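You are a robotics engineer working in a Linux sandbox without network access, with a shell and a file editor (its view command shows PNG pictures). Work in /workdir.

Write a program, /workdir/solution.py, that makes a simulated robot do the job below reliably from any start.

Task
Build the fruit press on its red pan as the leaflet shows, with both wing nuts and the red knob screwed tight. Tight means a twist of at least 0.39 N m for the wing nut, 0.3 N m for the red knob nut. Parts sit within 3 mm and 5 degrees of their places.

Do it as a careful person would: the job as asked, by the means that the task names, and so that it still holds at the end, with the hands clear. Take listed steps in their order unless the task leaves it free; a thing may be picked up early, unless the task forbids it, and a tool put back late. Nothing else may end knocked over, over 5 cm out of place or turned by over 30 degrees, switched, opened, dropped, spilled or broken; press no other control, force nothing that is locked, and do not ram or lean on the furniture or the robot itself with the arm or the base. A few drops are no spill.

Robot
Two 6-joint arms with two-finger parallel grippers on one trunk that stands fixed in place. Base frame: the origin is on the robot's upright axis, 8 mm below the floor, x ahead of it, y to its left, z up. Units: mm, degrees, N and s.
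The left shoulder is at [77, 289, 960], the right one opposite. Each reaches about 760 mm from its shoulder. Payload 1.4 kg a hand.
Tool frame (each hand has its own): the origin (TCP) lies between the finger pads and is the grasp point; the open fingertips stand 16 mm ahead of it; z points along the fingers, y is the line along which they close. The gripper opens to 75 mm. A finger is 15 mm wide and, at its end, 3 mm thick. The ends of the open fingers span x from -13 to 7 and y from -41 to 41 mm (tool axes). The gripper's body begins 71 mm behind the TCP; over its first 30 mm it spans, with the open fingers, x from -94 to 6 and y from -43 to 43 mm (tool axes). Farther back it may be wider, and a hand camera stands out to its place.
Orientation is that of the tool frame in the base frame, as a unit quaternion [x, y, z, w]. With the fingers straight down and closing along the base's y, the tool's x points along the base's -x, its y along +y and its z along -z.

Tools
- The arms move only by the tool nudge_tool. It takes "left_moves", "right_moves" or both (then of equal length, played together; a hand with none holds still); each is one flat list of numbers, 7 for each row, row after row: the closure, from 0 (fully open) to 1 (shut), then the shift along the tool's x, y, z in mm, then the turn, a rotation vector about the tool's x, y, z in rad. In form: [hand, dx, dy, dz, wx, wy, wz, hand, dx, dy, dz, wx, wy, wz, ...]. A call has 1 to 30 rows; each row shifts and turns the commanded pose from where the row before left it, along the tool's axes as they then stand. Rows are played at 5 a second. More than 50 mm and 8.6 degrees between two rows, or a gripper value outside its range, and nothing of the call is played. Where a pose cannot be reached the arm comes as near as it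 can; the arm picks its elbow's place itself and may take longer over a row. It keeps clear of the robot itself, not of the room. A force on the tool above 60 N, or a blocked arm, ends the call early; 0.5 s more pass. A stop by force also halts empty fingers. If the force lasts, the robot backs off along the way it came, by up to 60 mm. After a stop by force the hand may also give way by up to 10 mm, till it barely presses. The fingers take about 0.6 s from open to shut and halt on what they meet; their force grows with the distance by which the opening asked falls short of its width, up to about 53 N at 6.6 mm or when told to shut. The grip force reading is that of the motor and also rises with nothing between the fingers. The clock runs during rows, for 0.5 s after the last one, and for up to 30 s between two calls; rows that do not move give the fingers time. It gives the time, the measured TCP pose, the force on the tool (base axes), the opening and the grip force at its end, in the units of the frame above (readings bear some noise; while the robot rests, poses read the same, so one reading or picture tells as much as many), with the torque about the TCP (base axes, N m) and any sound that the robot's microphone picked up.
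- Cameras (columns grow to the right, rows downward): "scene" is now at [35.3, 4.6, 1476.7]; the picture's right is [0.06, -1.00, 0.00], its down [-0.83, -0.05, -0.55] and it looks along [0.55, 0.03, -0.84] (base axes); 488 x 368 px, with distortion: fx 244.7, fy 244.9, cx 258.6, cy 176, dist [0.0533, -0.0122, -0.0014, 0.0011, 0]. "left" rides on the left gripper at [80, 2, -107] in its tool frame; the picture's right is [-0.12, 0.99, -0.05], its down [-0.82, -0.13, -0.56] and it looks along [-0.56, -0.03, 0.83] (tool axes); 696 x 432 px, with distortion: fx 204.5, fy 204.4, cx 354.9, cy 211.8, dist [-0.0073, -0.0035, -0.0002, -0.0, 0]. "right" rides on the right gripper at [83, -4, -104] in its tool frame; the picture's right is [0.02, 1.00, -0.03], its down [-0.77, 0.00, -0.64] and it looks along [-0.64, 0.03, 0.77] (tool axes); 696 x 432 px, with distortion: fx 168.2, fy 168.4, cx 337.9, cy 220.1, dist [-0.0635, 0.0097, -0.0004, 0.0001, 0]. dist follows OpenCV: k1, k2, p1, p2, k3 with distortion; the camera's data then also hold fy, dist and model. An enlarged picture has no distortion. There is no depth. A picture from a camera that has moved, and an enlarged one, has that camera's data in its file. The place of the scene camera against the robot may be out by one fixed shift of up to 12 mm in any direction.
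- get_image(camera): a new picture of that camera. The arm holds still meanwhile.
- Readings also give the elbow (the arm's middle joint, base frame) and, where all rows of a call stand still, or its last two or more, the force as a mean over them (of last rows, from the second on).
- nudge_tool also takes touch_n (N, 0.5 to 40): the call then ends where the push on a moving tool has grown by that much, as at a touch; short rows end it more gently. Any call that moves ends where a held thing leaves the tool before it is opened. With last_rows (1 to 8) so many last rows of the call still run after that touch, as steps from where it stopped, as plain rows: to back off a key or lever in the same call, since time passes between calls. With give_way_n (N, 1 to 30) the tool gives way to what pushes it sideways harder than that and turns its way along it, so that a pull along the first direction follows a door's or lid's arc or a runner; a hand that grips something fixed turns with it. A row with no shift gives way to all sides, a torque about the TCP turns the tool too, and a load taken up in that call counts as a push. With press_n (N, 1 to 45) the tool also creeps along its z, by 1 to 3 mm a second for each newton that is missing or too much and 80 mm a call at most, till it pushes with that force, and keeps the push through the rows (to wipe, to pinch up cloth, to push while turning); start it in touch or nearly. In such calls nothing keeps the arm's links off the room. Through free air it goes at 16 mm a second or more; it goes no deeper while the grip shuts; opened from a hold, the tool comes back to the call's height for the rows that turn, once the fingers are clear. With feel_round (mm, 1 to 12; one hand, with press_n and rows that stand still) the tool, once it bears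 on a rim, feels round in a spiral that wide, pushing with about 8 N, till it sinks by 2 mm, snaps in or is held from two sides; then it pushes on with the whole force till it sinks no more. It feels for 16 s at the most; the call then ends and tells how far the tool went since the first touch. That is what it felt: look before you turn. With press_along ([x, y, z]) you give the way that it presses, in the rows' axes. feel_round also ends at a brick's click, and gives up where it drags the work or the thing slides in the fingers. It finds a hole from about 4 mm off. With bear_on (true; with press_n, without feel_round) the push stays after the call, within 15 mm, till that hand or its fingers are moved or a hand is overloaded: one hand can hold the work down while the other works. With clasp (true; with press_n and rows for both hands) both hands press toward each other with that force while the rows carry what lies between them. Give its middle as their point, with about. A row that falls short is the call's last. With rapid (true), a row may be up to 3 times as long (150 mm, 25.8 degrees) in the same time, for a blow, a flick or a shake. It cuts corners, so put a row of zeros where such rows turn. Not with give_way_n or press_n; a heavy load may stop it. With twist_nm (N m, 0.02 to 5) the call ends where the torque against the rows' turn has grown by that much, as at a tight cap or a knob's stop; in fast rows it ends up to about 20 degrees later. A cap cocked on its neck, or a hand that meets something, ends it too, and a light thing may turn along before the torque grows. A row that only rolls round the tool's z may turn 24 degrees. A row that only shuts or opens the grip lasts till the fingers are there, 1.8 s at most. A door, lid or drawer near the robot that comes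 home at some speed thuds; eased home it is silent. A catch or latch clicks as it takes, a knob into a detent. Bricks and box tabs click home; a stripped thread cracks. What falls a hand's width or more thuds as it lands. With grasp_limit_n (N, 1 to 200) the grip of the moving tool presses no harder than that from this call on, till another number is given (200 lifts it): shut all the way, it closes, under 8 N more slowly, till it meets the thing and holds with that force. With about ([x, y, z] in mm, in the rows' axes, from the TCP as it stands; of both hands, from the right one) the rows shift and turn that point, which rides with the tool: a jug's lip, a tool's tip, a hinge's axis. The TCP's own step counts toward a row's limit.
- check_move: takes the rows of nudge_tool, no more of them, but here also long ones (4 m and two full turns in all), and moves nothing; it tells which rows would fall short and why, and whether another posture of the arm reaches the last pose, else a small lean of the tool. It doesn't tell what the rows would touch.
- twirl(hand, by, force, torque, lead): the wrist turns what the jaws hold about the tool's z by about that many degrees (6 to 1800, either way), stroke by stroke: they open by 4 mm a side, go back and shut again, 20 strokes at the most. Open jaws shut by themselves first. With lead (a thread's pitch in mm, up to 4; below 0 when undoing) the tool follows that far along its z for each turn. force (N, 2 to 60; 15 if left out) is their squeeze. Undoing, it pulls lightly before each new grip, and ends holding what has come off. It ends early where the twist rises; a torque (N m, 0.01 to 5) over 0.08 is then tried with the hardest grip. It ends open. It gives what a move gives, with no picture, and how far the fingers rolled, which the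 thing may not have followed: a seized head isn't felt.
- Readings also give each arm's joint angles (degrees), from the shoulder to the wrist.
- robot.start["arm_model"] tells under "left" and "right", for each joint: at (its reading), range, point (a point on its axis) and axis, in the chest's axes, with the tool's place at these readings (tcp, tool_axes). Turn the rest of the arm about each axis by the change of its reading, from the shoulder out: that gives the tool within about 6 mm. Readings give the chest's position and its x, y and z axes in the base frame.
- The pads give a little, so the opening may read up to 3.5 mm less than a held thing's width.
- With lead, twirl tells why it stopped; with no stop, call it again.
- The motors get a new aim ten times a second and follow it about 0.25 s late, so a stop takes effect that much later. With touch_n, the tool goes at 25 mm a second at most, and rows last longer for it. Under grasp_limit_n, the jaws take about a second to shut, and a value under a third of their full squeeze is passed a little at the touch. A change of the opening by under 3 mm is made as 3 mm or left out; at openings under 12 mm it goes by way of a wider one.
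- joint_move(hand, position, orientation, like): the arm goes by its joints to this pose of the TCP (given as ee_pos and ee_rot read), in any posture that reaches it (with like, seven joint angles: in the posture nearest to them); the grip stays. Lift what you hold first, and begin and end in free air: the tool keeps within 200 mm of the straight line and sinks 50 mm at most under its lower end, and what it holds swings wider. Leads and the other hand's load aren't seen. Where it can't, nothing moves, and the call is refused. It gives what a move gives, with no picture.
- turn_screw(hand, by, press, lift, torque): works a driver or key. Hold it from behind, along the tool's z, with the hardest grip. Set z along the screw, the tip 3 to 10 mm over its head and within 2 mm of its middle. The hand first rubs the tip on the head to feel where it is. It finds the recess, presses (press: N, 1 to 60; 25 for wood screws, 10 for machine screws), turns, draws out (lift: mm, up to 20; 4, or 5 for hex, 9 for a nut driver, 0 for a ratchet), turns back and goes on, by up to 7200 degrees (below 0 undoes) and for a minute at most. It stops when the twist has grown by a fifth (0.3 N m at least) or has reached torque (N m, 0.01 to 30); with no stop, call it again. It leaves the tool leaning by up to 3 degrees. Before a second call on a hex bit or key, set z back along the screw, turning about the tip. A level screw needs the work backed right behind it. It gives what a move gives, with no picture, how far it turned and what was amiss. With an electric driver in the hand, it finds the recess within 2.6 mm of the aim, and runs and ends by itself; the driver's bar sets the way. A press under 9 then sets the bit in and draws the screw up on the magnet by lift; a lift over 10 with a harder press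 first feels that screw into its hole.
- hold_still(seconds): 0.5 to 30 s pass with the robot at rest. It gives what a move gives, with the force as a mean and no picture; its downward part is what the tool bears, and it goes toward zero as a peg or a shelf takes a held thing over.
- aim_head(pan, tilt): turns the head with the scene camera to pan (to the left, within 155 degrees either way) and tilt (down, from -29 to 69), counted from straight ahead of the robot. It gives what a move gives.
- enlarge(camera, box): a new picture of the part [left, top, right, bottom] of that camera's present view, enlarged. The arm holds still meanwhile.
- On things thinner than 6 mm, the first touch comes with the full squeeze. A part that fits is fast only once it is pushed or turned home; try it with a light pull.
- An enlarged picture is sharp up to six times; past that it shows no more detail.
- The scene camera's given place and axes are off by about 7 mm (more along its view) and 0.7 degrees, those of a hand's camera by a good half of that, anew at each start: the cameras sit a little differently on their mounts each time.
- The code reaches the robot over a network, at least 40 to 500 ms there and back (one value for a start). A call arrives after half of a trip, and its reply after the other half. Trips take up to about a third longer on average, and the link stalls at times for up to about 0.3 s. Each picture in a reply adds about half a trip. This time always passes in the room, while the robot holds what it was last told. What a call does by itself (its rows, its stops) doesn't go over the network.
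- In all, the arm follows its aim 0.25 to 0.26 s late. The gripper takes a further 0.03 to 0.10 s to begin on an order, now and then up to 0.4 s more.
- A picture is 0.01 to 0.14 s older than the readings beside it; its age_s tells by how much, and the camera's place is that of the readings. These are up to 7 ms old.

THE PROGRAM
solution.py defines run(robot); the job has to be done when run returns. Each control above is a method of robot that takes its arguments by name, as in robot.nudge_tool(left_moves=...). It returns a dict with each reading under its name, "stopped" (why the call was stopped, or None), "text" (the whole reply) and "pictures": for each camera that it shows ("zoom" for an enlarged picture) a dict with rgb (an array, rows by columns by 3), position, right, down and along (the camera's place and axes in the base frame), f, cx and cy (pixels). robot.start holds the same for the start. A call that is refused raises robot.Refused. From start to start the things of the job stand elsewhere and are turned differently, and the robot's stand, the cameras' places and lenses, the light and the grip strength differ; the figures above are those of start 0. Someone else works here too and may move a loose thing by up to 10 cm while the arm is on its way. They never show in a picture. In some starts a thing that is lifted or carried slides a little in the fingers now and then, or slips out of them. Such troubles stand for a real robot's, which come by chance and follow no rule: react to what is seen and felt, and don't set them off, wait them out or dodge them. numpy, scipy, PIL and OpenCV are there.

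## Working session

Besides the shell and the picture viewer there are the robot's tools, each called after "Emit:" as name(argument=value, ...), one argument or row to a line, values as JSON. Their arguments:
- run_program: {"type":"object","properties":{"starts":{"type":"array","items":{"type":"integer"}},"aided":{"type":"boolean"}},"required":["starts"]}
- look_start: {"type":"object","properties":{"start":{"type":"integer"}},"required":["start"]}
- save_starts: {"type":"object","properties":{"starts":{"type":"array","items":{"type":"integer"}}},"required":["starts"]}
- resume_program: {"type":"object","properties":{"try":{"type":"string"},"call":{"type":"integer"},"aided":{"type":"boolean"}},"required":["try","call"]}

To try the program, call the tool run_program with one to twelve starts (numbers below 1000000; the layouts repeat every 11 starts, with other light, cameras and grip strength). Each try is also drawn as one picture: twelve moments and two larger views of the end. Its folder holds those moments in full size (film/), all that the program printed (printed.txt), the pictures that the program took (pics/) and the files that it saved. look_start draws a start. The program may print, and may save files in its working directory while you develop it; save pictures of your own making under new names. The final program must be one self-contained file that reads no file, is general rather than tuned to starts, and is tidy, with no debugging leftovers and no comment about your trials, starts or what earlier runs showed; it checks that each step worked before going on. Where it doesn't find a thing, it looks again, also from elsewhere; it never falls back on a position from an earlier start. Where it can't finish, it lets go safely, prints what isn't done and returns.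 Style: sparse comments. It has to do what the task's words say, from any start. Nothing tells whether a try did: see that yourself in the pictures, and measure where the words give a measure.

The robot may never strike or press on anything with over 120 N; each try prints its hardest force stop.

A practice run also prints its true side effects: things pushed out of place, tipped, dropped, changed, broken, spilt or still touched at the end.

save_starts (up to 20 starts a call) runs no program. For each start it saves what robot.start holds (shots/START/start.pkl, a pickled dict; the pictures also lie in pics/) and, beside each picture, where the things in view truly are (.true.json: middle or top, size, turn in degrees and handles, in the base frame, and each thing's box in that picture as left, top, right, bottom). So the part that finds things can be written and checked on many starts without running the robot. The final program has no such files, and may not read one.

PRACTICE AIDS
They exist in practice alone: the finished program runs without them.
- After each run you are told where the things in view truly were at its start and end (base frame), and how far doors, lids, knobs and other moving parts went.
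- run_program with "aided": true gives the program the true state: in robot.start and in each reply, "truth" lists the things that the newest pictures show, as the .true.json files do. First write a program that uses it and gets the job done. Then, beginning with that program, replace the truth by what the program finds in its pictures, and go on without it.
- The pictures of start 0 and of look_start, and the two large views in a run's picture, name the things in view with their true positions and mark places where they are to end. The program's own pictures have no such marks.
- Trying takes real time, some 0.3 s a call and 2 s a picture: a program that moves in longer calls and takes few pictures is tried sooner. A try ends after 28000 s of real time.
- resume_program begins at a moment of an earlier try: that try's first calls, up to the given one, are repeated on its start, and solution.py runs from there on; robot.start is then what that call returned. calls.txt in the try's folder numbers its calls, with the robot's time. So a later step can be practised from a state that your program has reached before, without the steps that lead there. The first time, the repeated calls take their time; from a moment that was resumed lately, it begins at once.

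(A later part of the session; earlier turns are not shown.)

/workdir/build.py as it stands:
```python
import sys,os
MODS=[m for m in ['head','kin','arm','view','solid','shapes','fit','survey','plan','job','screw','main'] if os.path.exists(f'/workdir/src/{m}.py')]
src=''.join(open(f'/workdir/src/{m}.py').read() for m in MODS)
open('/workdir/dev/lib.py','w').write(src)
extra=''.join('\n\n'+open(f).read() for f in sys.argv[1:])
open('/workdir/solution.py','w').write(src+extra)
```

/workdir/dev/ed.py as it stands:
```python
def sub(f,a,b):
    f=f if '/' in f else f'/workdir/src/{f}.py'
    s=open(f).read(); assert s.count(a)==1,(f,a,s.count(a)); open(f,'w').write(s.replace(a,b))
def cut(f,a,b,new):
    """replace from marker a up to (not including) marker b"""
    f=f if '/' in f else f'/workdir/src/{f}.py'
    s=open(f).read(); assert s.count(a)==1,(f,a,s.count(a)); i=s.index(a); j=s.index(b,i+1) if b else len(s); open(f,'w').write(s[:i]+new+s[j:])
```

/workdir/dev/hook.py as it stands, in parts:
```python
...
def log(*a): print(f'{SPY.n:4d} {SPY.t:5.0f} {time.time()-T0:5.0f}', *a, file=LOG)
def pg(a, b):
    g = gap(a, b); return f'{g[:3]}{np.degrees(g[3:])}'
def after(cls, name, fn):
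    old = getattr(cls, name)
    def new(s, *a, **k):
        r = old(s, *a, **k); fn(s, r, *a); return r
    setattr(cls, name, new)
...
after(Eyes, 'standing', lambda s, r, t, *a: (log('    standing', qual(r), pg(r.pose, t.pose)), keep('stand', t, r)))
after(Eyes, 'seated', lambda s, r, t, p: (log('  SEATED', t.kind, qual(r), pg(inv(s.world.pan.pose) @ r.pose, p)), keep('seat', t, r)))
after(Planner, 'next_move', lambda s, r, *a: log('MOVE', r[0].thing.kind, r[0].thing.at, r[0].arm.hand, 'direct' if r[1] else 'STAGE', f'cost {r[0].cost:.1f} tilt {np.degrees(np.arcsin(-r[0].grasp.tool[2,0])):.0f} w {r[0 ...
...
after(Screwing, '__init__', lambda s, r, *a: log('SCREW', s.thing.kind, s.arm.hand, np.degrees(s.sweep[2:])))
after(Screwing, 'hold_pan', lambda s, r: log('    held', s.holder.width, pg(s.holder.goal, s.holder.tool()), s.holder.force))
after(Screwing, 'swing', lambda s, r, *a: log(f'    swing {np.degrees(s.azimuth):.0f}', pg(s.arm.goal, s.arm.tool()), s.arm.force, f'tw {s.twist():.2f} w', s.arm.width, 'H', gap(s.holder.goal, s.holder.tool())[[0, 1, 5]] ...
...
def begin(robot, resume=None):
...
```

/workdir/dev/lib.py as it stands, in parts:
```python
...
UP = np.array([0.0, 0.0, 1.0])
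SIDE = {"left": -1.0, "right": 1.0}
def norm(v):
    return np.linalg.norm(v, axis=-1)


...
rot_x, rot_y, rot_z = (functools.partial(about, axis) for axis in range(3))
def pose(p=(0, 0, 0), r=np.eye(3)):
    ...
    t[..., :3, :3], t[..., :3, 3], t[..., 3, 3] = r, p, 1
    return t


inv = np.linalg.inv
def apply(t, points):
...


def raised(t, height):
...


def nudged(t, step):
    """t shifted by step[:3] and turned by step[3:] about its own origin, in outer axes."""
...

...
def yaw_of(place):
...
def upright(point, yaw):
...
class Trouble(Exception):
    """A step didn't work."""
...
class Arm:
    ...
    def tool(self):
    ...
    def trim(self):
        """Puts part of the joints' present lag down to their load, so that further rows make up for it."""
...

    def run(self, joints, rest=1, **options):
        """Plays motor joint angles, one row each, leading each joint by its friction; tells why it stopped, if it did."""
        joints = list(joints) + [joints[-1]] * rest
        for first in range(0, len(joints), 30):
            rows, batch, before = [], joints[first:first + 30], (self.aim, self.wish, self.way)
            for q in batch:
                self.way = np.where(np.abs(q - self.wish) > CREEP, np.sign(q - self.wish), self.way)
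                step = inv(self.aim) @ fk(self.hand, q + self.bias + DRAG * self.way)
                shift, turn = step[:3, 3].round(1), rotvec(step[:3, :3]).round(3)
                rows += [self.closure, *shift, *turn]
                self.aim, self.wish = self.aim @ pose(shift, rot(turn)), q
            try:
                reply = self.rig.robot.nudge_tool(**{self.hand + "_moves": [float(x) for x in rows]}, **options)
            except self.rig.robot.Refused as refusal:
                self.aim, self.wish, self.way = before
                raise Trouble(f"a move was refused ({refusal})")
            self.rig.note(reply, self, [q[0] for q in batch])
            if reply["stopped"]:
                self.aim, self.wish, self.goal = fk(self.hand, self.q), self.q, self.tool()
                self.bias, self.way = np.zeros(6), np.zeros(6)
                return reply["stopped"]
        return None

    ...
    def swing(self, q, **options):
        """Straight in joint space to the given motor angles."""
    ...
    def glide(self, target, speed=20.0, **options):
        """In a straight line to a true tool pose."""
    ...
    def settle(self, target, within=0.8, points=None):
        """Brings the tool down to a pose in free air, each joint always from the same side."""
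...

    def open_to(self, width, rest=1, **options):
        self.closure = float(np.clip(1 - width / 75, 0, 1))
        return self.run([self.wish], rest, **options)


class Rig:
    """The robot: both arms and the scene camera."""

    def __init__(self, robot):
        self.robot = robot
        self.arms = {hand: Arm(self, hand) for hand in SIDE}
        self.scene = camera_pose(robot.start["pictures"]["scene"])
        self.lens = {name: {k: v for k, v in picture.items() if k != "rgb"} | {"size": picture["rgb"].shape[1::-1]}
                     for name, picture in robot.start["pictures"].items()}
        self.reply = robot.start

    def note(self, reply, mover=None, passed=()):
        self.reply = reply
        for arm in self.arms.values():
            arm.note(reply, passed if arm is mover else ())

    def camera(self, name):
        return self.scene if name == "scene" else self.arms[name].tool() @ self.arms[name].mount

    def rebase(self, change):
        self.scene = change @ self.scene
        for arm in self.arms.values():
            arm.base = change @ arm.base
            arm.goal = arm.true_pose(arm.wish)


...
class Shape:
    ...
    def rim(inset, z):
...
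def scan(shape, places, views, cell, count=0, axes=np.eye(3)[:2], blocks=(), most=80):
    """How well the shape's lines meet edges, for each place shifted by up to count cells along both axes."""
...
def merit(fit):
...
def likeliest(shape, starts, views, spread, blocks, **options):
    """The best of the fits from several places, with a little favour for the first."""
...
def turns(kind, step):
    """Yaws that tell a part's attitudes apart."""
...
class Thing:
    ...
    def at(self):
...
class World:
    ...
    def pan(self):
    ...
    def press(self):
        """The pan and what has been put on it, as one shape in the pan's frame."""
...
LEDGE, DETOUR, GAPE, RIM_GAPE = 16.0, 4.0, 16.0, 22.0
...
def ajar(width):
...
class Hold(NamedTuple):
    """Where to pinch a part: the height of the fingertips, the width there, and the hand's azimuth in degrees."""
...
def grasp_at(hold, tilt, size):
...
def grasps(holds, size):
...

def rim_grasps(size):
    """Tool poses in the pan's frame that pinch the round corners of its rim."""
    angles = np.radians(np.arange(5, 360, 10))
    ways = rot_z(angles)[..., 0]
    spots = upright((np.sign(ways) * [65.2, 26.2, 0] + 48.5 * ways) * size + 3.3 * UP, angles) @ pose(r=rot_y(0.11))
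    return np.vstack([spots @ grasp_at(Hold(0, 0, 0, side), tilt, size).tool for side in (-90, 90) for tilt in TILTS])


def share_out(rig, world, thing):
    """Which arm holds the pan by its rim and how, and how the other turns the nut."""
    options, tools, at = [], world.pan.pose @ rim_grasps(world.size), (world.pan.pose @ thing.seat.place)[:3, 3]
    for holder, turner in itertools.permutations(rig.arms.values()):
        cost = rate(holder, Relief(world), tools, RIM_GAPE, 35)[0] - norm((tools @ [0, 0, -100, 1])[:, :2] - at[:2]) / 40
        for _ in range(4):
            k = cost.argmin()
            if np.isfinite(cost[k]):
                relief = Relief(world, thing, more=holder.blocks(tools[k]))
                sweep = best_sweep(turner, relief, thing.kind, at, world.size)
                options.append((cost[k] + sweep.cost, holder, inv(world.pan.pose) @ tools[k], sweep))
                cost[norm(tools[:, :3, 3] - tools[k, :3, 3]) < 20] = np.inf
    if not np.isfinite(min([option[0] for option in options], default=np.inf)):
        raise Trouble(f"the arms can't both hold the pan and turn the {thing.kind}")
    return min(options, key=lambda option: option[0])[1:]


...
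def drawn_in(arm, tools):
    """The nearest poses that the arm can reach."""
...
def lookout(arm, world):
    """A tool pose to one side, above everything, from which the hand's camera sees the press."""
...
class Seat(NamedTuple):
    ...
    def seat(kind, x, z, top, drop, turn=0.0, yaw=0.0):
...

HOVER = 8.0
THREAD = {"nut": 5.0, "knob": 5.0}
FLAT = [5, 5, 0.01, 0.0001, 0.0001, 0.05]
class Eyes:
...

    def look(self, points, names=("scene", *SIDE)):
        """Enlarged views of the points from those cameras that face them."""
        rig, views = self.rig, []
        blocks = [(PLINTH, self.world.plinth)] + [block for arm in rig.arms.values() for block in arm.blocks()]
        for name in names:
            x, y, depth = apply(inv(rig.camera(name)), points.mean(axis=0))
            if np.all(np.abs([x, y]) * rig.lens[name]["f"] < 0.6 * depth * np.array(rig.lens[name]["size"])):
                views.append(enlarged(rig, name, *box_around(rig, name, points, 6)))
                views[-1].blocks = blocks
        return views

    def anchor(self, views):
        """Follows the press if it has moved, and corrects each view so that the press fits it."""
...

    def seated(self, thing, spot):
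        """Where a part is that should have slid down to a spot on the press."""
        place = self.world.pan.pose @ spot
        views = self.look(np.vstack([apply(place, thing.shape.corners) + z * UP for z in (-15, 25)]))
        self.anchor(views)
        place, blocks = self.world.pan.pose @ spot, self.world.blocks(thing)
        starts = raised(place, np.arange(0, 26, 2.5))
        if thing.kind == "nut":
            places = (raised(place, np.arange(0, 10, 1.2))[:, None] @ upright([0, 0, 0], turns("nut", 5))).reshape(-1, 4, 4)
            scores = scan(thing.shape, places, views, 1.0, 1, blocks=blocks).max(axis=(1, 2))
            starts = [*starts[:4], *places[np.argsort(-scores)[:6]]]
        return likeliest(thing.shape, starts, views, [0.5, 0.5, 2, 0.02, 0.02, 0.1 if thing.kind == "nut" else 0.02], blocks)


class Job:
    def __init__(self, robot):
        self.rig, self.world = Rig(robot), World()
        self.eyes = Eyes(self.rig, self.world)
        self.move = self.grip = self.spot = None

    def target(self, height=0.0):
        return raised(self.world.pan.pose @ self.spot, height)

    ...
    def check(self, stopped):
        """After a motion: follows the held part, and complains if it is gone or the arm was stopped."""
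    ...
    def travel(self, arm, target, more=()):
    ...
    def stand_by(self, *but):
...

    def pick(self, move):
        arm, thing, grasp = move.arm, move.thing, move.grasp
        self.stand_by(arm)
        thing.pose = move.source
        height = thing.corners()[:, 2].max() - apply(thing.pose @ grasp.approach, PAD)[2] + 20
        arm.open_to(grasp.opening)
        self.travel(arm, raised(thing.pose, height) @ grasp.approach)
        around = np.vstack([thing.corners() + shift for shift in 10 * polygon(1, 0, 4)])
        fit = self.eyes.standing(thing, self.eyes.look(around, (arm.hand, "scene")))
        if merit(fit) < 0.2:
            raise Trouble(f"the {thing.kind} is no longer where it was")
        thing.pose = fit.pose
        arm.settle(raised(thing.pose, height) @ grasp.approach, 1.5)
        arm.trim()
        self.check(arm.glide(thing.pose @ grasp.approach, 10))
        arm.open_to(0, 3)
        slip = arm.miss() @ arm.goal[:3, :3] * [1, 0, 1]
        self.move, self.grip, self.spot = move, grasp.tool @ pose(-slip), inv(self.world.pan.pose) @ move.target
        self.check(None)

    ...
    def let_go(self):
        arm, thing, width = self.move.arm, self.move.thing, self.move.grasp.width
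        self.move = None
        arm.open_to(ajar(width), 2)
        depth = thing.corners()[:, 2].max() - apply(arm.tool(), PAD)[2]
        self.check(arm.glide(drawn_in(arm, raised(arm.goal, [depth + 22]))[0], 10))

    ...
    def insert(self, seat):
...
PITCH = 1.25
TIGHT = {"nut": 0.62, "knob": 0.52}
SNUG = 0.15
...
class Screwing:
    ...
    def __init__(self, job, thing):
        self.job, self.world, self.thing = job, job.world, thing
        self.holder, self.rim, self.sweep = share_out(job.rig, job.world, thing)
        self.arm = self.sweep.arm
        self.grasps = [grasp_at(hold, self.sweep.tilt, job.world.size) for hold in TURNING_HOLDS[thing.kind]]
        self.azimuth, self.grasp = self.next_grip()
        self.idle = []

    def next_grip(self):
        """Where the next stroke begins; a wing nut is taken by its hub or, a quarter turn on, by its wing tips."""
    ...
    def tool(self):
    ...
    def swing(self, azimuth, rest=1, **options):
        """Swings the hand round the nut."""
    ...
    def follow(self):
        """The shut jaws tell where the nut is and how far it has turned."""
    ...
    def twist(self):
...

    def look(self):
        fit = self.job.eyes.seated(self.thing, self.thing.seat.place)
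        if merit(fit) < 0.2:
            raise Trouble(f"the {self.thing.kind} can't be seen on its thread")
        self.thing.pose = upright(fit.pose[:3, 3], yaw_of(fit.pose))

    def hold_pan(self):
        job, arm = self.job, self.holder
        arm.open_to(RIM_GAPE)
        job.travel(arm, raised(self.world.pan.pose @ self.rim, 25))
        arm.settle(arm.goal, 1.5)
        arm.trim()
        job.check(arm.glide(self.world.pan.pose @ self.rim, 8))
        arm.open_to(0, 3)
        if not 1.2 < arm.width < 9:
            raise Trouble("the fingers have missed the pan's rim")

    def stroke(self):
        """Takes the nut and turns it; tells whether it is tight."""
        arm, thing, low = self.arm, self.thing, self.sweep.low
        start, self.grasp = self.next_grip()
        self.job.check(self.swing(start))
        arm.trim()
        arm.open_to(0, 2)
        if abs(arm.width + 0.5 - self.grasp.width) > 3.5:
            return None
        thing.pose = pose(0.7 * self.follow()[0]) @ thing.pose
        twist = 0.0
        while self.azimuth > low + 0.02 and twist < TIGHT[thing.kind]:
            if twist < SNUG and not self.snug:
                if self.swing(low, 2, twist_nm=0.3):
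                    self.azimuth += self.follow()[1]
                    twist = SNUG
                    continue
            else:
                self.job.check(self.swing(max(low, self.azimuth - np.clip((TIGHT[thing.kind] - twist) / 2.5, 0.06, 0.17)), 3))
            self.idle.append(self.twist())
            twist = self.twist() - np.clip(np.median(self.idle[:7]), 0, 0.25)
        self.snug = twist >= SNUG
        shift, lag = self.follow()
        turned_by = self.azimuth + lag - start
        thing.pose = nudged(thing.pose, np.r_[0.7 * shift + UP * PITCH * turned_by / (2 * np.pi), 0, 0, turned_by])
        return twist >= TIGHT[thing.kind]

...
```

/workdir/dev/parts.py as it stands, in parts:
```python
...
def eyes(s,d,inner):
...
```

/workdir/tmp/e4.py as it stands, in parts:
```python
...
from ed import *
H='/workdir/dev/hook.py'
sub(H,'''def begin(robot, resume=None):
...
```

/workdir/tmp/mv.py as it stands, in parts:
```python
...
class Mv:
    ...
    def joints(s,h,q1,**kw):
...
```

View /workdir/tmp/a.png

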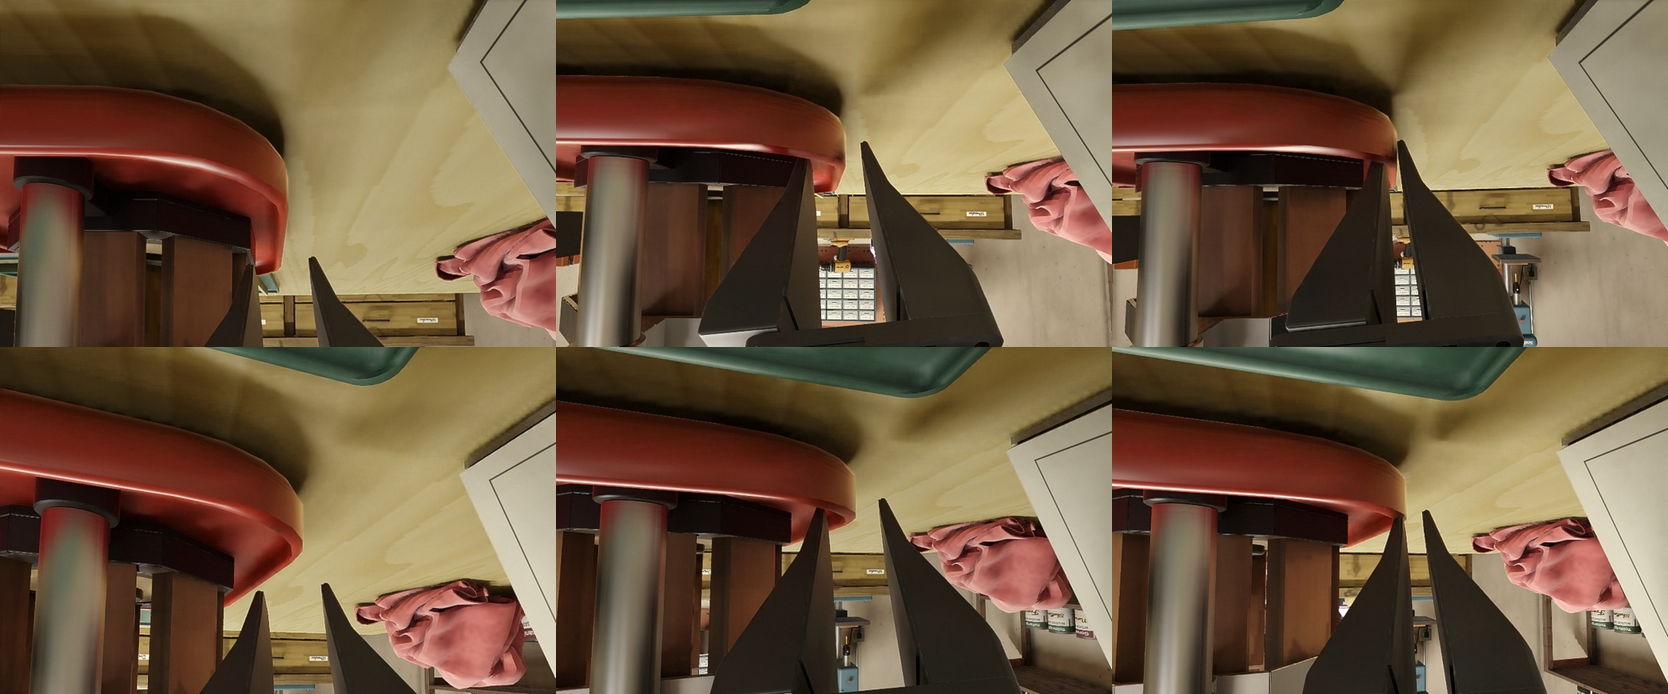

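```bash
cd /workdir
cat > tmp/e5.py <<'E'
import sys; sys.path.insert(0,'/workdir/dev')
from ed import *
cut('plan','def rim_grasps(','def share_out','''def rim_grasps(size):
    """Tool poses in the pan's frame that pinch the straight parts of its rim."""
    spots = [upright([0, 0, 0], k * np.pi / 2) @ pose([out * size, along * size, 3.3], rot_y(lean))
             for k, (out, half) in enumerate([(114.5, 33), (75.5, 72)] * 2) for along in (-half, half) for lean in (0, 0.1, 0.2)]
    return np.vstack([spots @ grasp_at(Hold(0, 0, 0, side), tilt, size).tool
                      for side in (-90, 90) for tilt in np.radians(np.arange(-15, 58, 3))])


''')
sub('plan','''35)[0] - norm((tools @ [0, 0, -100, 1])[:, :2] - at[:2]) / 40
''','''35)[0] + 15 * np.abs(tools[:, 2, 1])
        cost -= norm((tools @ [0, 0, -100, 1])[:, :2] - at[:2]) / 40
''')
sub('plan','''                cost[norm(tools[:, :3, 3] - tools[k, :3, 3]) < 20] = np.inf''','''                cost[norm((tools - tools[k]) @ [0, 0, -100, 1]) < 30] = np.inf''')
E
python3 tmp/e5.py; python3 build.py; python3 tmp/o4.py 0 1 2 3 4 5 > tmp/x1 & python3 tmp/o4.py 6 7 8 9 10 > tmp/x2; wait; cat tmp/x1 tmp/x2 | cut -c1-140
```

```text
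0 pan [571.   81.1 762.3] 84.0
   nut [561.1  -6.8] hold left [505.1 168.5] tilt 51 az -96 cost 5.0 lean 0.00 | sweep 5.1 [ 52.5 -15.   75. ] gap 103 1s
   nut [581.  168.9] hold right [517.9 -28. ] tilt 51 az -6 cost 5.0 lean 0.00 | sweep 5.1 [ 52.5 285.  375. ] gap 96 2s
   knob [571.   81.1] hold left [505.1 168.5] tilt 51 az -96 cost 5.0 lean 0.00 | sweep 6.5 [ 75. -10.  80.] gap 56 3s
1 pan [ 388.6 -153.8  765.7] 84.0
   nut [ 379.4 -245. ] hold left [317.6 -64.7] tilt 45 az -96 cost 5.0 lean 0.10 | sweep 2.3 [ 15. -80. 100.] gap 105 1s
   nut [397.8 -62.7] hold right [ 458.1 -243.1] tilt 48 az 84 cost 5.0 lean 0.00 | sweep 4.3 [ 30. 265. 355.] gap 126 3s
   knob [ 388.6 -153.8] hold left [317.6 -64.7] tilt 45 az -96 cost 5.0 lean 0.10 | sweep 3.6 [ 37.5 -35.   85. ] gap 95 4s
2 pan [498.7 -99.8 747.2] 104.0
   nut [ 519.7 -187. ] hold left [554.2  -3.7] tilt 51 az -76 cost 5.0 lean 0.00 | sweep 4.1 [ 22.5 -30.   60. ] gap 126 1s
   nut [477.7 -12.6] hold right [ 442.9 -194.7] tilt 39 az 104 cost 5.3 lean 0.00 | sweep 4.3 [ 30. 275. 365.] gap 106 2s
   knob [498.7 -99.8] hold left [554.2  -3.7] tilt 51 az -76 cost 5.0 lean 0.00 | sweep 4.2 [ 52.5 -35.   85. ] gap 98 3s
3 pan [555.1 143.7 741.8] 111.0
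   nut [589.4  55.3] hold left [599.9 251.5] tilt 48 az -69 cost 5.0 lean 0.00 | sweep 6.5 [75. -5. 85.] gap 113 1s
   nut [520.8 232. ] hold right [507.5  35. ] tilt 44 az 111 cost 2.2 lean -0.20 | sweep 4.1 [ 22.5 -45.   45. ] gap 133 2s
   knob [555.1 143.7] hold right [507.5  35. ] tilt 44 az 111 cost 2.2 lean -0.20 | sweep 4.6 [ 60. 285. 405.] gap 61 3s
4 pan [451.1 -59.5 758.1] 91.0
   nut [ 452.7 -149.3] hold left [371.6  18.8] tilt 42 az -89 cost 5.0 lean 0.10 | sweep 4.0 [ 15. -25.  65.] gap 113 1s
   nut [449.5  30.3] hold right [ 529.1 -138.7] tilt 51 az 91 cost 5.0 lean 0.00 | sweep 4.3 [ 30. 275. 365.] gap 128 2s
   knob [451.1 -59.5] hold right [ 529.1 -138.7] tilt 51 az 91 cost 5.0 lean 0.00 | sweep 5.1 [ 67.5 260.  380. ] gap 98 3s
5 pan [ 501.8 -160.4  743.7] 100.0
   nut [ 518.3 -251.8] hold left [565.  -64.6] tilt 51 az -80 cost 5.0 lean 0.00 | sweep 4.1 [ 22.5 -40.   50. ] gap 134 1s
   nut [485.3 -69. ] hold right [ 438.3 -254.6] tilt 36 az 100 cost 7.3 lean 0.00 | sweep 4.8 [ 45. 270. 360.] gap 109 2s
   knob [ 501.8 -160.4] hold left [565.  -64.6] tilt 51 az -80 cost 5.0 lean 0.00 | sweep 4.3 [ 52.5 -40.   80. ] gap 106 3s
6 pan [425.4 -85.8 761.5] 106.0
   nut [ 451.7 -176. ] hold left [478.8  17.2] tilt 51 az -74 cost 5.0 lean 0.00 | sweep 4.0 [ 15. -40.  50.] gap 137 1s
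   nut [399.1   4.4] hold right [ 368.4 -187.9] tilt 32 az 106 cost 5.0 lean -0.20 | sweep 4.1 [ 22.5 275.  365. ] gap 113 3s
   knob [425.4 -85.8] hold left [478.8  17.2] tilt 51 az -74 cost 5.0 lean 0.00 | sweep 3.8 [ 45. -30.  90.] gap 109 4s
7 pan [550.1 118.6 762.4] 104.0
   nut [571.9  31.6] hold left [604.8 215.3] tilt 51 az -76 cost 5.0 lean 0.00 | sweep 5.5 [ 60. -10.  80.] gap 114 1s
   nut [528.3 205.7] hold right [495.4  22.2] tilt 48 az 104 cost 5.0 lean 0.00 | sweep 4.2 [ 22.5 305.  395. ] gap 121 2s
   knob [550.1 118.6] hold right [495.4  22.2] tilt 48 az 104 cost 5.0 lean 0.00 | sweep 4.6 [ 60. 280. 400.] gap 57 3s
8 pan [580.8 123.7 763.6] 97.0
   nut [591.3  31.7] hold left [490. 196.] tilt 44 az -83 cost 5.0 lean 0.20 | sweep 6.0 [ 67.5 -15.   75. ] gap 75 1s
   nut [570.2 215.7] hold right [510.1  33.4] tilt 39 az 97 cost 5.0 lean -0.10 | sweep 4.5 [ 37.5 300.  390. ] gap 100 2s
   knob [580.8 123.7] hold right [510.1  33.4] tilt 39 az 97 cost 5.0 lean -0.10 | sweep 5.5 [ 60. 290. 380.] gap 64 2s
9 pan [491.7 154.  766.9] 93.0
   nut [496.4  66.1] hold left [445.5 266.9] tilt 48 az 3 cost 5.0 lean -0.10 | sweep 5.1 [ 52.5 -10.   80. ] gap 109 1s
   nut [487.  241.9] hold right [421.   71.2] tilt 48 az 93 cost 5.0 lean 0.00 | sweep 4.0 [ 15. 310. 400.] gap 117 2s
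   knob [491.7 154. ] hold right [421.   71.2] tilt 48 az 93 cost 5.0 lean 0.00 | sweep 4.1 [ 45. 280. 400.] gap 75 3s
10 pan [560.2 133.7 765.9] 85.0
   nut [552.6  45.2] hold left [491.5 219.7] tilt 51 az -95 cost 5.0 lean 0.00 | sweep 5.5 [ 60. -15.  75.] gap 98 1s
   nut [567.7 222.3] hold right [476.4  61.7] tilt 42 az 85 cost 5.0 lean -0.10 | sweep 4.8 [ 37.5 290.  380. ] gap 93 2s
   knob [560.2 133.7] hold right [476.4  61.7] tilt 42 az 85 cost 5.0 lean -0.10 | sweep 4.8 [ 45. 295. 385.] gap 75 3s
```

```bash
cd /workdir && cat > tmp/e6.py <<'E'
import sys; sys.path.insert(0,'/workdir/dev')
from ed import *
sub('arm','''        for first in range(0, len(joints), 30):
            rows, batch, before = [], joints[first:first + 30], (self.aim, self.wish, self.way)
''','''        for first in range(0, len(joints), 29):
            rows, batch, before = [], joints[first:first + 29], (self.aim, self.wish, self.way, self.closure)
            if opening is not None and not first:
                self.closure = float(np.clip(1 - opening / 75, 0, 1))
                rows = [self.closure] + [0] * 6
''')
sub('arm','''                self.aim, self.wish, self.way = before''','''                self.aim, self.wish, self.way, self.closure = before''')
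sub('arm','''    def run(self, joints, rest=1, **options):
        """Plays motor joint angles, one row each, leading each joint by its friction; tells why it stopped, if it did."""''',
'''    def run(self, joints, rest=1, opening=None, **options):
        """Sets the jaws, then plays motor joint angles, leading each joint by its friction; tells why it stopped, if it did."""''')
cut('arm','''    def open_to(''','''class Rig''','''    def open_to(self, width, rest=0):
        return self.run([self.wish], rest, width)


''')
sub('job','arm.open_to(0, 3)','arm.open_to(0, 2)')
sub('job','arm.open_to(ajar(width), 2)','arm.open_to(ajar(width), 1)')
cut('job','''    def seated(''','''class Job''','''    def seated(self, thing, spot, names=CAMERAS):
        """Where a part is that should have slid down to a spot on the press."""
        place, own = self.world.pan.pose @ spot, inv(self.world.pan.pose) @ thing.pose
        views = self.look(np.vstack([apply(place, thing.shape.corners) + z * UP for z in (-15, 25)]), names)
        self.anchor(views)
        place, blocks = self.world.pan.pose @ spot, self.world.blocks(thing)
        starts = raised(place, np.arange(2.5, 26, 2.5))
        if thing.kind == "nut":
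            places = (raised(place, np.arange(-1, 9, 1.5))[:, None] @ upright([0, 0, 0], turns("nut", 6))).reshape(-1, 4, 4)
            starts = places[np.argsort(-scan(thing.shape, places, views, 1.0, 1).max(axis=(1, 2)))[:6]]
        return likeliest(thing.shape, [self.world.pan.pose @ own, *starts], views,
                         [0.5, 0.5, 2, 0.02, 0.02, 0.1 if thing.kind == "nut" else 0.02], blocks)


''')
sub('job','''names=("scene", *SIDE)):''','''names=CAMERAS):''')
sub('job','''HOVER = 8.0
''','''CAMERAS = ("scene", *SIDE)
HOVER = 8.0
''')
cut('screw','''    def look(self):''',None,'''    def look(self):
        fit = self.job.eyes.seated(self.thing, self.thing.seat.place, ("scene", self.arm.hand))
        if merit(fit) < 0.2:
            raise Trouble(f"the {self.thing.kind} can't be seen on its thread")
        self.thing.pose = upright(fit.pose[:3, 3], yaw_of(fit.pose))

    def take_places(self):
        """Puts one pair of open fingers astride the pan's rim and the other around the nut."""
        job, holder, arm, rim = self.job, self.holder, self.arm, self.world.pan.pose @ self.rim
        job.stand_by(holder)
        holder.open_to(RIM_GAPE)
        job.travel(holder, raised(rim, 25))
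        job.descend(holder, rim, 25)
        arm.open_to(self.gape)
        job.travel(arm, raised(self.tool(), 28), holder.blocks())
        self.look()
        job.descend(arm, self.tool(), 22)

    def leave(self):
        job, holder, arm = self.job, self.holder, self.arm
        job.check(arm.glide(drawn_in(arm, raised(arm.goal, [35]))[0], 10))
        job.travel(arm, lookout(arm, self.world), holder.blocks())
        job.check(holder.glide(raised(holder.goal, 25), 10, opening=RIM_GAPE))

    def gripped(self):
        return abs(self.arm.width + 0.5 - self.grasp.width) < 3.5

    def run_down(self):
        """Turns the nut to the end of the stroke; tells whether it began to bind."""
        if self.swing(self.sweep.low, 2, opening=0, twist_nm=0.25):
            self.azimuth += self.follow()[1]
            return True
        self.idle.append(self.twist())
        return self.tightness() > SNUG

    def tighten(self):
        """Holds the pan and turns on by small steps, to the end of the stroke at most; tells whether the nut is tight."""
        if self.holder.closure < 1:
            self.holder.open_to(0, 1)
        if not 1.5 < self.holder.width < 9:
            raise Trouble("the fingers have missed the pan's rim")
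        self.arm.open_to(0, 1)
        missing = TIGHT[self.thing.kind]
        while self.gripped() and missing > 0 and self.azimuth > self.sweep.low:
            self.job.check(self.swing(max(self.sweep.low, self.azimuth - np.clip(missing / 2, 0.06, 0.2)), 3))
            missing = TIGHT[self.thing.kind] - self.tightness()
        return missing <= 0

    def stroke(self):
        """Takes the nut anew and turns it; tells whether it is tight."""
        thing = self.thing
        start, self.grasp = self.next_grip()
        self.job.check(self.swing(start, opening=self.gape))
        self.arm.trim()
        self.snug = self.snug or self.run_down()
        tight = self.snug and self.tighten()
        self.snug = self.snug and self.tightness() > SNUG / 2
        shift, lag = self.follow()
        self.azimuth, self.arm.goal = self.azimuth + lag, self.arm.tool()
        angle, sure = self.azimuth - start, self.gripped()
        thing.pose = nudged(thing.pose, sure * np.r_[0.7 * shift + UP * PITCH * angle / (2 * np.pi), 0, 0, angle])
        if self.snug:
            self.swing(self.azimuth)
        return tight and sure

    def run(self):
        self.take_places()
        for count in range(1, 60):
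            tight = self.stroke()
            if tight or not self.gripped() or count % 6 == 0:
                self.arm.open_to(self.gape, 1)
                self.look()
            if tight:
                break
        self.leave()
''')
sub('screw','''        self.idle = []
''','''        self.gape, self.idle, self.snug = self.grasps[-1].width + GAPE, [0.0], False
''')
sub('screw','''    def look(self):''','''    def tightness(self):
        return self.twist() - np.clip(np.median(self.idle), 0, 0.2)

    def look(self):''')
sub('job','''        arm.settle(raised(thing.pose, height) @ grasp.approach, 1.5)
        arm.trim()
        self.check(arm.glide(thing.pose @ grasp.approach, 10))
''','''        self.descend(arm, thing.pose @ grasp.approach, height)
''')
sub('job','''    def pick(self, move):''','''    def descend(self, arm, target, height):
        """Brings the open fingers straight down to a pose."""
        arm.settle(raised(target, height), 1.5)
        arm.trim()
        self.check(arm.glide(raised(target, 3), 10))
        arm.trim()
        self.check(arm.glide(target, 2))

    def pick(self, move):''')
sub('/workdir/dev/hook.py',"after(Screwing, 'hold_pan', lambda s, r: log('    held',","after(Job, 'descend', lambda s, r, a, *k: log('    descended', pg(a.goal, a.tool()), a.force))\nafter(Screwing, 'tighten', lambda s, r: log('    held',")
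E
python3 tmp/e6.py; python3 build.py dev/hook.py tmp/t12.py
```

```text
(no output)
```

Emit:
resume_program(
  try="016_start4",
  call=454,
  aided=true,
)

```text
start 4: the program ran to its end; ended at 950 s after 33 calls; force stops 0; side effects: none; picture: runs/024_start4/film.png
truly, at the start (base frame, mm): press pan middle [446.0, -61.0, 841.0], turned -89.0 degrees; foot ring middle [283.0, 207.0, 763.0], turned 96.0 degrees; oak stave middle [444.0, -282.0, 802.0], turned 95.0 degrees; oak stave middle [422.0, -335.0, 802.0], turned 99.0 degrees; oak stave middle [454.0, -396.0, 802.0], turned 95.0 degrees; oak stave middle [578.0, -409.0, 797.0], turned -60.0 degrees; oak stave middle [487.0, -403.0, 802.0], turned 117.0 degrees; oak stave middle [482.0, -326.0, 802.0], turned 80.0 degrees; oak stave middle [567.0, -345.0, 797.0], turned -55.0 degrees; oak stave middle [619.0, -358.0, 797.0], turned -83.0 degrees; long sleeve middle [388.0, -261.0, 785.0], turned 15.0 degrees; short sleeve middle [412.0, -396.0, 776.0], turned 53.0 degrees; long sleeve middle [366.0, -304.0, 785.0], turned 15.0 degrees; short sleeve middle [388.0, -450.0, 776.0], turned -96.0 degrees; top hoop middle [439.0, 200.0, 763.0], turned 94.0 degrees; press plate middle [294.0, -309.0, 817.0], turned 65.0 degrees
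truly, at the end (base frame, mm): press pan middle [446.0, -61.0, 841.0], turned -89.0 degrees; foot ring middle [455.0, -61.0, 775.0], turned 91.0 degrees; oak stave middle [402.0, -62.0, 818.0], turned 91.0 degrees; oak stave middle [419.0, -100.0, 818.0], turned -44.0 degrees; oak stave middle [508.0, -60.0, 818.0], turned -89.0 degrees; oak stave middle [417.0, -25.0, 818.0], turned 46.0 degrees; oak stave middle [492.0, -23.0, 818.0], turned 136.0 degrees; oak stave middle [456.0, -114.0, 818.0], turned -179.0 degrees; oak stave middle [454.0, -8.0, 818.0], turned 2.0 degrees; oak stave middle [494.0, -98.0, 818.0], turned 46.0 degrees; long sleeve middle [453.0, 28.0, 809.0], turned 46.0 degrees; short sleeve middle [456.0, -151.0, 878.0], turned 154.0 degrees; long sleeve middle [456.0, -151.0, 809.0], turned 19.0 degrees; short sleeve middle [454.0, 29.0, 878.0], turned -78.0 degrees; top hoop middle [454.0, -61.0, 848.0], turned 91.0 degrees; press plate middle [454.0, -60.0, 830.0], turned 55.0 degrees
state 454 0.0010075331449365121
TypeError('<lambda>() takes 4 positional arguments but 5 were given')
```

```bash
cd /workdir; cut -c1-130 runs/024_start4/log.txt | grep -v "anchor\|STROKE F\|w 5[0-9]\.\|w 4[5-7]\.\| pan \[" | awk '{ if ($0 ~ /tw -?0\.0/) n++; else {if (n) print "   ... " n " free"; n=0; print}}' | tail -100
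```

```text
 454     0     1 MOVE nut [ 242.  -152.1  745.6] right direct cost 2.6 tilt 30 w 19.1 short 0.0
 458   894     7     standing q0.58 s1.5 [ 0.5  0.2 -0.5][-0.1  0.1  0.7]
 462   903    12     descended [-0.   0.7  1. ][-0.1 -0.3 -0.1] [-0.2  0.   0.1]
 463   905    14     gripped 18.1 [0.1 0.4 0.9] [0.6 0.  1.3]
 467   909    24     in_hand q0.62 s1.8 [ 0.7 -0.2  0.5][0.1 0.2 1.1]
 471   920    35     aimed [-0.6 -0.4 -1.9] [1.9 1.7 0.9]
 472   923    39     sink 7.9 [-0.4  0.2 -3.3] [ 1.1 -0.2  0.1] 18.1
 473   924    44     sink 5.0 [0.  0.2 0. ] [ 1.6  1.  -1.3] 18.1
 478   928    53   SEATED nut q0.57 s2.9 [-0.1  0.4  4.3][ 0.7 -0.4  0.7]
 478   928    53 STATE 478 
 478   928    54 SCREW nut left [ 30. 275. 365.]
 483   944    62     descended [-0.9  0.5  0.7][-0.3  0.1  0.1] [-0.6 -0.1  0.4]
 487   949    68 Traceback (most recent call last):
  File "solution.py", line 2141, in run
    Screwing(job,[t for t in w.of(kind) if t.seat is seat][0]).run(); save(job)
    ~~~~~~~~~~~~~~~~~~~~~~~~~~~~~~~~~~~~~~~~~~~~~~~~~~~~~~~~~~~~~~^^
  File "solution.py", line 2042, in run
    self.take_places()
    ~~~~~~~~~~~~~~~~^^
  File "solution.py", line 1991, in take_places
    self.look()
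    ~~~~~~~~~^^
  File "solution.py", line 2073, in new
    r = old(s, *a, **k); fn(s, r, *a); return r
  File "solution.py", line 1977, in look
    fit = self.job.eyes.seated(self.thing, self.thing.seat.place, ("scene", self.arm.hand))
  File "solution.py", line 2073, in new
    r = old(s, *a, **k); fn(s, r, *a); return r
                         ~~^^^^^^^^^^
TypeError: <lambda>() takes 4 positional arguments but 5 were given

 487   949    68 STATE 487 
```

```bash
cd /workdir && sed -i "s/lambda s, r, t, p: (log('  SEATED'/lambda s, r, t, p, *a: (log('  SEATED'/" dev/hook.py && python3 build.py dev/hook.py tmp/t12.py
```

```text
(no output)
```

Emit:
resume_program(
  try="016_start4",
  call=454,
  aided=true,
)

```text
start 4: the program ran to its end; ended at 1852 s after 351 calls; force stops 0; side effects: fp pan is still touched; picture: runs/025_start4/film.png
truly, at the start (base frame, mm): press pan middle [446.0, -61.0, 841.0], turned -89.0 degrees; foot ring middle [283.0, 207.0, 763.0], turned 96.0 degrees; oak stave middle [444.0, -282.0, 802.0], turned 95.0 degrees; oak stave middle [422.0, -335.0, 802.0], turned 99.0 degrees; oak stave middle [454.0, -396.0, 802.0], turned 95.0 degrees; oak stave middle [578.0, -409.0, 797.0], turned -60.0 degrees; oak stave middle [487.0, -403.0, 802.0], turned 117.0 degrees; oak stave middle [482.0, -326.0, 802.0], turned 80.0 degrees; oak stave middle [567.0, -345.0, 797.0], turned -55.0 degrees; oak stave middle [619.0, -358.0, 797.0], turned -83.0 degrees; long sleeve middle [388.0, -261.0, 785.0], turned 15.0 degrees; short sleeve middle [412.0, -396.0, 776.0], turned 53.0 degrees; long sleeve middle [366.0, -304.0, 785.0], turned 15.0 degrees; short sleeve middle [388.0, -450.0, 776.0], turned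 -96.0 degrees; top hoop middle [439.0, 200.0, 763.0], turned 94.0 degrees; press plate middle [294.0, -309.0, 817.0], turned 65.0 degrees
truly, at the end (base frame, mm): press pan middle [416.0, -130.0, 843.0], turned -42.0 degrees; foot ring middle [421.0, -125.0, 777.0], turned 138.0 degrees; oak stave middle [386.0, -164.0, 820.0], turned 138.0 degrees; oak stave middle [425.0, -177.0, 820.0], turned 3.0 degrees; oak stave middle [458.0, -85.0, 818.0], turned -42.0 degrees; oak stave middle [369.0, -127.0, 820.0], turned 93.0 degrees; oak stave middle [420.0, -71.0, 818.0], turned -177.0 degrees; oak stave middle [462.0, -160.0, 820.0], turned -132.0 degrees; oak stave middle [382.0, -88.0, 819.0], turned 48.0 degrees; oak stave middle [475.0, -121.0, 819.0], turned 93.0 degrees; long sleeve middle [355.0, -64.0, 810.0], turned 92.0 degrees; short sleeve middle [488.0, -183.0, 880.0], turned -159.0 degrees; long sleeve middle [488.0, -185.0, 811.0], turned 66.0 degrees; short sleeve middle [356.0, -62.0, 879.0], turned -31.0 degrees; top hoop middle [421.0, -124.0, 849.0], turned 138.0 degrees; press plate middle [421.0, -124.0, 831.0], turned 102.0 degrees
state 454 0.0010075331449365121
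Trouble('the arm was stopped (stopped in row 22 (right hand): the held thing left the tool; the commanded pose is now the measured one)')
```

```bash
cd /workdir; cat > dev/lg.sh <<'E'
cut -c1-135 /workdir/runs/$1/log.txt | grep -v "anchor\|STROKE F\|w [56][0-9]\.\|w 4[5-7]\.\| pan \[" | awk '{ if ($0 ~ /tw -?0\.0/) n++; else {if (n) print "   ... " n " free"; n=0; print}}'
E
sh dev/lg.sh 025_start4 | tail -n +12 | tail -100
```

```text
   ... 6 free
 603  1322   758   SEATED nut q0.60 s1.0 [0.8 0.7 3.7][-0.3  0.4 64.6]
   ... 6 free
 618  1386   880   SEATED nut q0.61 s0.9 [0.8 1.2 2.3][   0.    -0.5 -116.8]
   ... 6 free
 633  1453  1030   SEATED nut q0.59 s0.9 [0.8 1.7 0.6][-0.2 -0.4 62.3]
 635  1464  1046   !! nudge_tool stopped in row 13 (right hand): the torque grew by the amount asked; the commanded pose is now the mea
   ... 1 free
 638  1469  1061     swing -20 [-1.4  0.5  0.4][-0.1 -0.1 -2.1] [-1.2 -1.6  2.6] tw 0.28 w 42.7 H [ 1.3  0.9 -0. ]
 639  1471  1068     swing -25 [-1.3  0.6  0.2][-0.1 -0.2 -2.3] [-0.7 -2.5  2.2] tw 0.31 w 42.7 H [1.4 1.  0. ]
 639  1471  1068     held 5.1 [1.4 1.  0.8][-0.2 -0.2  0. ] [ 2.6 -1.5 -0.1]
   ... 1 free
 643  1480  1096     swing 54 [-0.4  0.7 -0.2][ 0.1  0.3 -3.5] [ 1.1 -1.4 -0.4] tw 0.53 w 18.1 H [ 1.6  1.1 -0. ]
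 644  1482  1102     swing 50 [-0.4  0.9 -0.1][ 0.1  0.2 -4.1] [ 1.7 -0.8 -2.2] tw 0.57 w 18.1 H [1.6 1.1 0. ]
 645  1484  1108     swing 46 [-0.4  1.1  0.1][ 0.1  0.2 -4.5] [-0.3  0.2 -2.4] tw 0.69 w 18.1 H [1.6 1.1 0. ]
 645  1484  1108     held 5.1 [1.6 1.1 0.8][-0.2 -0.2  0. ] [0.7 1.4 0.9]
   ... 1 free
 646  1485  1111   STROKE True [0.5 1.2 0.2][  0.    0.  -37.7]
 649  1487  1121   SEATED nut q0.63 s1.3 [ 0.1  1.3 -0.4][ -0.1  -0.1 -38.2]
 652  1498  1148 STATE 652 
 652  1498  1148 MOVE handle [ 285.4 -413.3  746.3] right direct cost 1.1 tilt 30 w 8.3 short 0.0
 659  1514  1157     standing q0.55 s1.9 [ 0.6 -0.3 -1.3][-0.1  0.1  0. ]
 663  1523  1162     descended [ 1.2 -0.1  0.5][-0.2 -0.3 -0. ] [ 0.8 -1.5 -0.1]
 664  1525  1163     gripped 7.6 [0.9 0.  1.1] [ 0.3 -0.1  0. ]
 668  1530  1172     in_hand q0.59 s1.7 [-0.4 -0.8 -0.1][-0.3  0.3 -0.3]
 670  1538  1177     aimed [-0.1 -0.7  1.4] [ 0.6  0.9 -1. ]
 671  1540  1178     sink 14.0 [ 0.2 -0.4  0.1] [-0.2  0.2 -0.7] 7.6
 673  1547  1195     SHAKEN
 673  1547  1195     sink -1.5 [ 0.7 -0.5 -0.8] [0.5 0.1 1.4] 7.6
 678  1550  1204   SEATED handle q0.62 s2.3 [ 0.6  0.2 -1. ][ 0.1  0.1 -0.3]
 678  1550  1204 STATE 678 
 678  1550  1204 MOVE knob [227.  -70.7 746.8] right direct cost 0.4 tilt 30 w 29.9 short 0.0
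 682  1561  1210     standing q0.69 s1.0 [ 1.  -0.8 -0.2][0.1 0.1 0. ]
 687  1572  1215     descended [0.4 1.5 0.9][ 0.1 -0.2 -0.1] [-0.6 -0.7  1. ]
 688  1573  1216     gripped 29.2 [0.4 1.4 0.9] [ 0.3 -1.1  0.4]
 692  1579  1226     in_hand q0.47 s1.2 [-1.1 -0.5  1.5][ 0.7  1.7 -0.4]
 694  1586  1230     aimed [-0.  -0.3 -0.4] [0.5 0.9 1.2]
 695  1588  1234     sink 5.0 [-0.3  0.2 -0.7] [0.4 0.4 1.6] 29.2
 696  1590  1237     sink 5.0 [-0.3  0.2 -0.7] [ 0.7 -1.   1.1] 29.2
 701  1593  1245   SEATED knob q0.66 s1.5 [-0.   0.6  5.9][0.5 0.3 0. ]
 701  1593  1245 STATE 701 
 701  1593  1246 SCREW knob left [ 67.5 260.  380. ]
 706  1611  1255     descended [1.  0.3 2.1][ 0.1 -0.1 -0.3] [-2.   0.4 -0.6]
 710  1617  1261   SEATED knob q0.51 s1.0 [-0.7  1.9  5.7][  0.8   0.9 -90. ]
 713  1625  1265   !! nudge_tool None ['left hand out of reach, approached as far as the arm can: row 4 (row 4: the arm would meet the 
 715  1628  1266   !! nudge_tool None ['left hand out of reach, approached as far as the arm can: row 1 (row 1: the arm would meet the 
 716  1629  1267     descended [ -1.4  -0.8 -23.2][ 1.2  0.5 -0.1] [ 0.5 -1.4  1.9]
   ... 1 free
 721  1638  1290     PRESS MOVED [465.3 -68.3 758.9] 89.8
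 721  1638  1291   SEATED knob q0.52 s1.3 [ 0.1 -0.3  5.5][  1.   -0.4 -90. ]
 722  1646  1310   !! nudge_tool None ['the left forearm leant on something, up to 6 N']
   ... 1 free
 724  1656  1339   !! nudge_tool None ['left hand out of reach, approached as far as the arm can: row 20 (row 20: the arm would meet th
 725  1658  1344   !! nudge_tool stopped in row 3 (left hand): the torque grew by the amount asked; the commanded pose is now the measu
 725  1658  1344     swing 260 [0. 0. 0.][0. 0. 0.] [ 0.3  1.8 -0.8] tw -0.11 w 28.6 H [-2.3  4.6  0.3]
   ... 11 free
 738  1685  1467     held 4.6 [-3.5  3.2  1.8][-0.1  0.3  0.8] [-0.8  0.5  1.5]
 740  1692  1490   !! nudge_tool stopped in row 3 (left hand): the torque grew by the amount asked; the commanded pose is now the measu
   ... 12 free
 752  1717  1578     held 4.6 [-3.8  3.1  2.1][-0.1  0.3  1. ] [-0.2  0.5  0.4]
 754  1724  1599   !! nudge_tool stopped in row 4 (left hand): the torque grew by the amount asked; the commanded pose is now the measu
   ... 12 free
 766  1750  1691     held 4.6 [-3.7  3.   2. ][-0.1  0.2  1. ] [-0.1  0.5  1.2]
 768  1756  1713   !! nudge_tool stopped in row 4 (left hand): the torque grew by the amount asked; the commanded pose is now the measu
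   ... 10 free
 779  1780  1802     swing 261 [-0.2 -1.4 -4.9][ 0.1  0.  -0.3] [-0.2  1.8  1.5] tw 0.10 w 29.2 H [-3.7  3.   1.1]
   ... 1 free
 780  1782  1808     held 4.6 [-3.7  3.   1.9][-0.1  0.1  1.1] [-0.1  0.4 -0.3]
 783  1784  1818     PRESS MOVED [454.3 -62.9 758.9] 90.0
 783  1784  1819   SEATED knob q0.55 s1.4 [0.  0.  3.8][ 0.3  0.2 -0. ]
 784  1791  1845   !! nudge_tool None ['the left forearm leant on something, up to 6 N']
 785  1793  1852   !! nudge_tool stopped in row 4 (left hand): the torque grew by the amount asked; the commanded pose is now the measu
   ... 12 free
 797  1818  1966     held 4.6 [-3.5  2.9  2. ][-0.2  0.1  1.1] [-0.2 -1.2  1.5]
 798  1823  1984   !! nudge_tool None ['the left forearm leant on something, up to 4 N']
   ... 1 free
 800  1834  2030   !! nudge_tool None ['the left forearm leant on something, up to 6 N']
 801  1841  2065   !! nudge_tool None ['the left forearm leant on something, up to 8 N']
   ... 1 free
 802  1843  2072   !! nudge_tool None ["left hand out of reach, approached as far as the arm can: row 2 (row 2: the arm can't take that
 803  1844  2079   !! nudge_tool stopped in row 2 (left hand): the torque grew by the amount asked; the commanded pose is now the measu
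   ... 1 free
 804  1845  2085     held 4.6 [-8.6  7.2  2. ][-0.1  0.5  2.2] [0.5 0.2 2.7]
 805  1852  2114   !! nudge_tool stopped in row 22 (right hand): the held thing left the tool; the commanded pose is now the measured o
 805  1852  2114 Traceback (most recent call last):
  File "solution.py", line 2141, in run
    Screwing(job,[t for t in w.of(kind) if t.seat is seat][0]).run(); save(job)
    ~~~~~~~~~~~~~~~~~~~~~~~~~~~~~~~~~~~~~~~~~~~~~~~~~~~~~~~~~~~~~~^^
  File "solution.py", line 2044, in run
    tight = self.stroke()
  File "solution.py", line 2073, in new
    r = old(s, *a, **k); fn(s, r, *a); return r
  File "solution.py", line 2028, in stroke
    self.job.check(self.swing(start, opening=self.gape))
    ~~~~~~~~~~~~~~^^^^^^^^^^^^^^^^^^^^^^^^^^^^^^^^^^^^^^
  File "solution.py", line 1806, in check
    raise Trouble(f"the arm was stopped ({stopped})")
<run_path>.Trouble: the arm was stopped (stopped in row 22 (right hand): the held thing left the tool; the commanded pose is now the me

 805  1852  2114 STATE 805 
```

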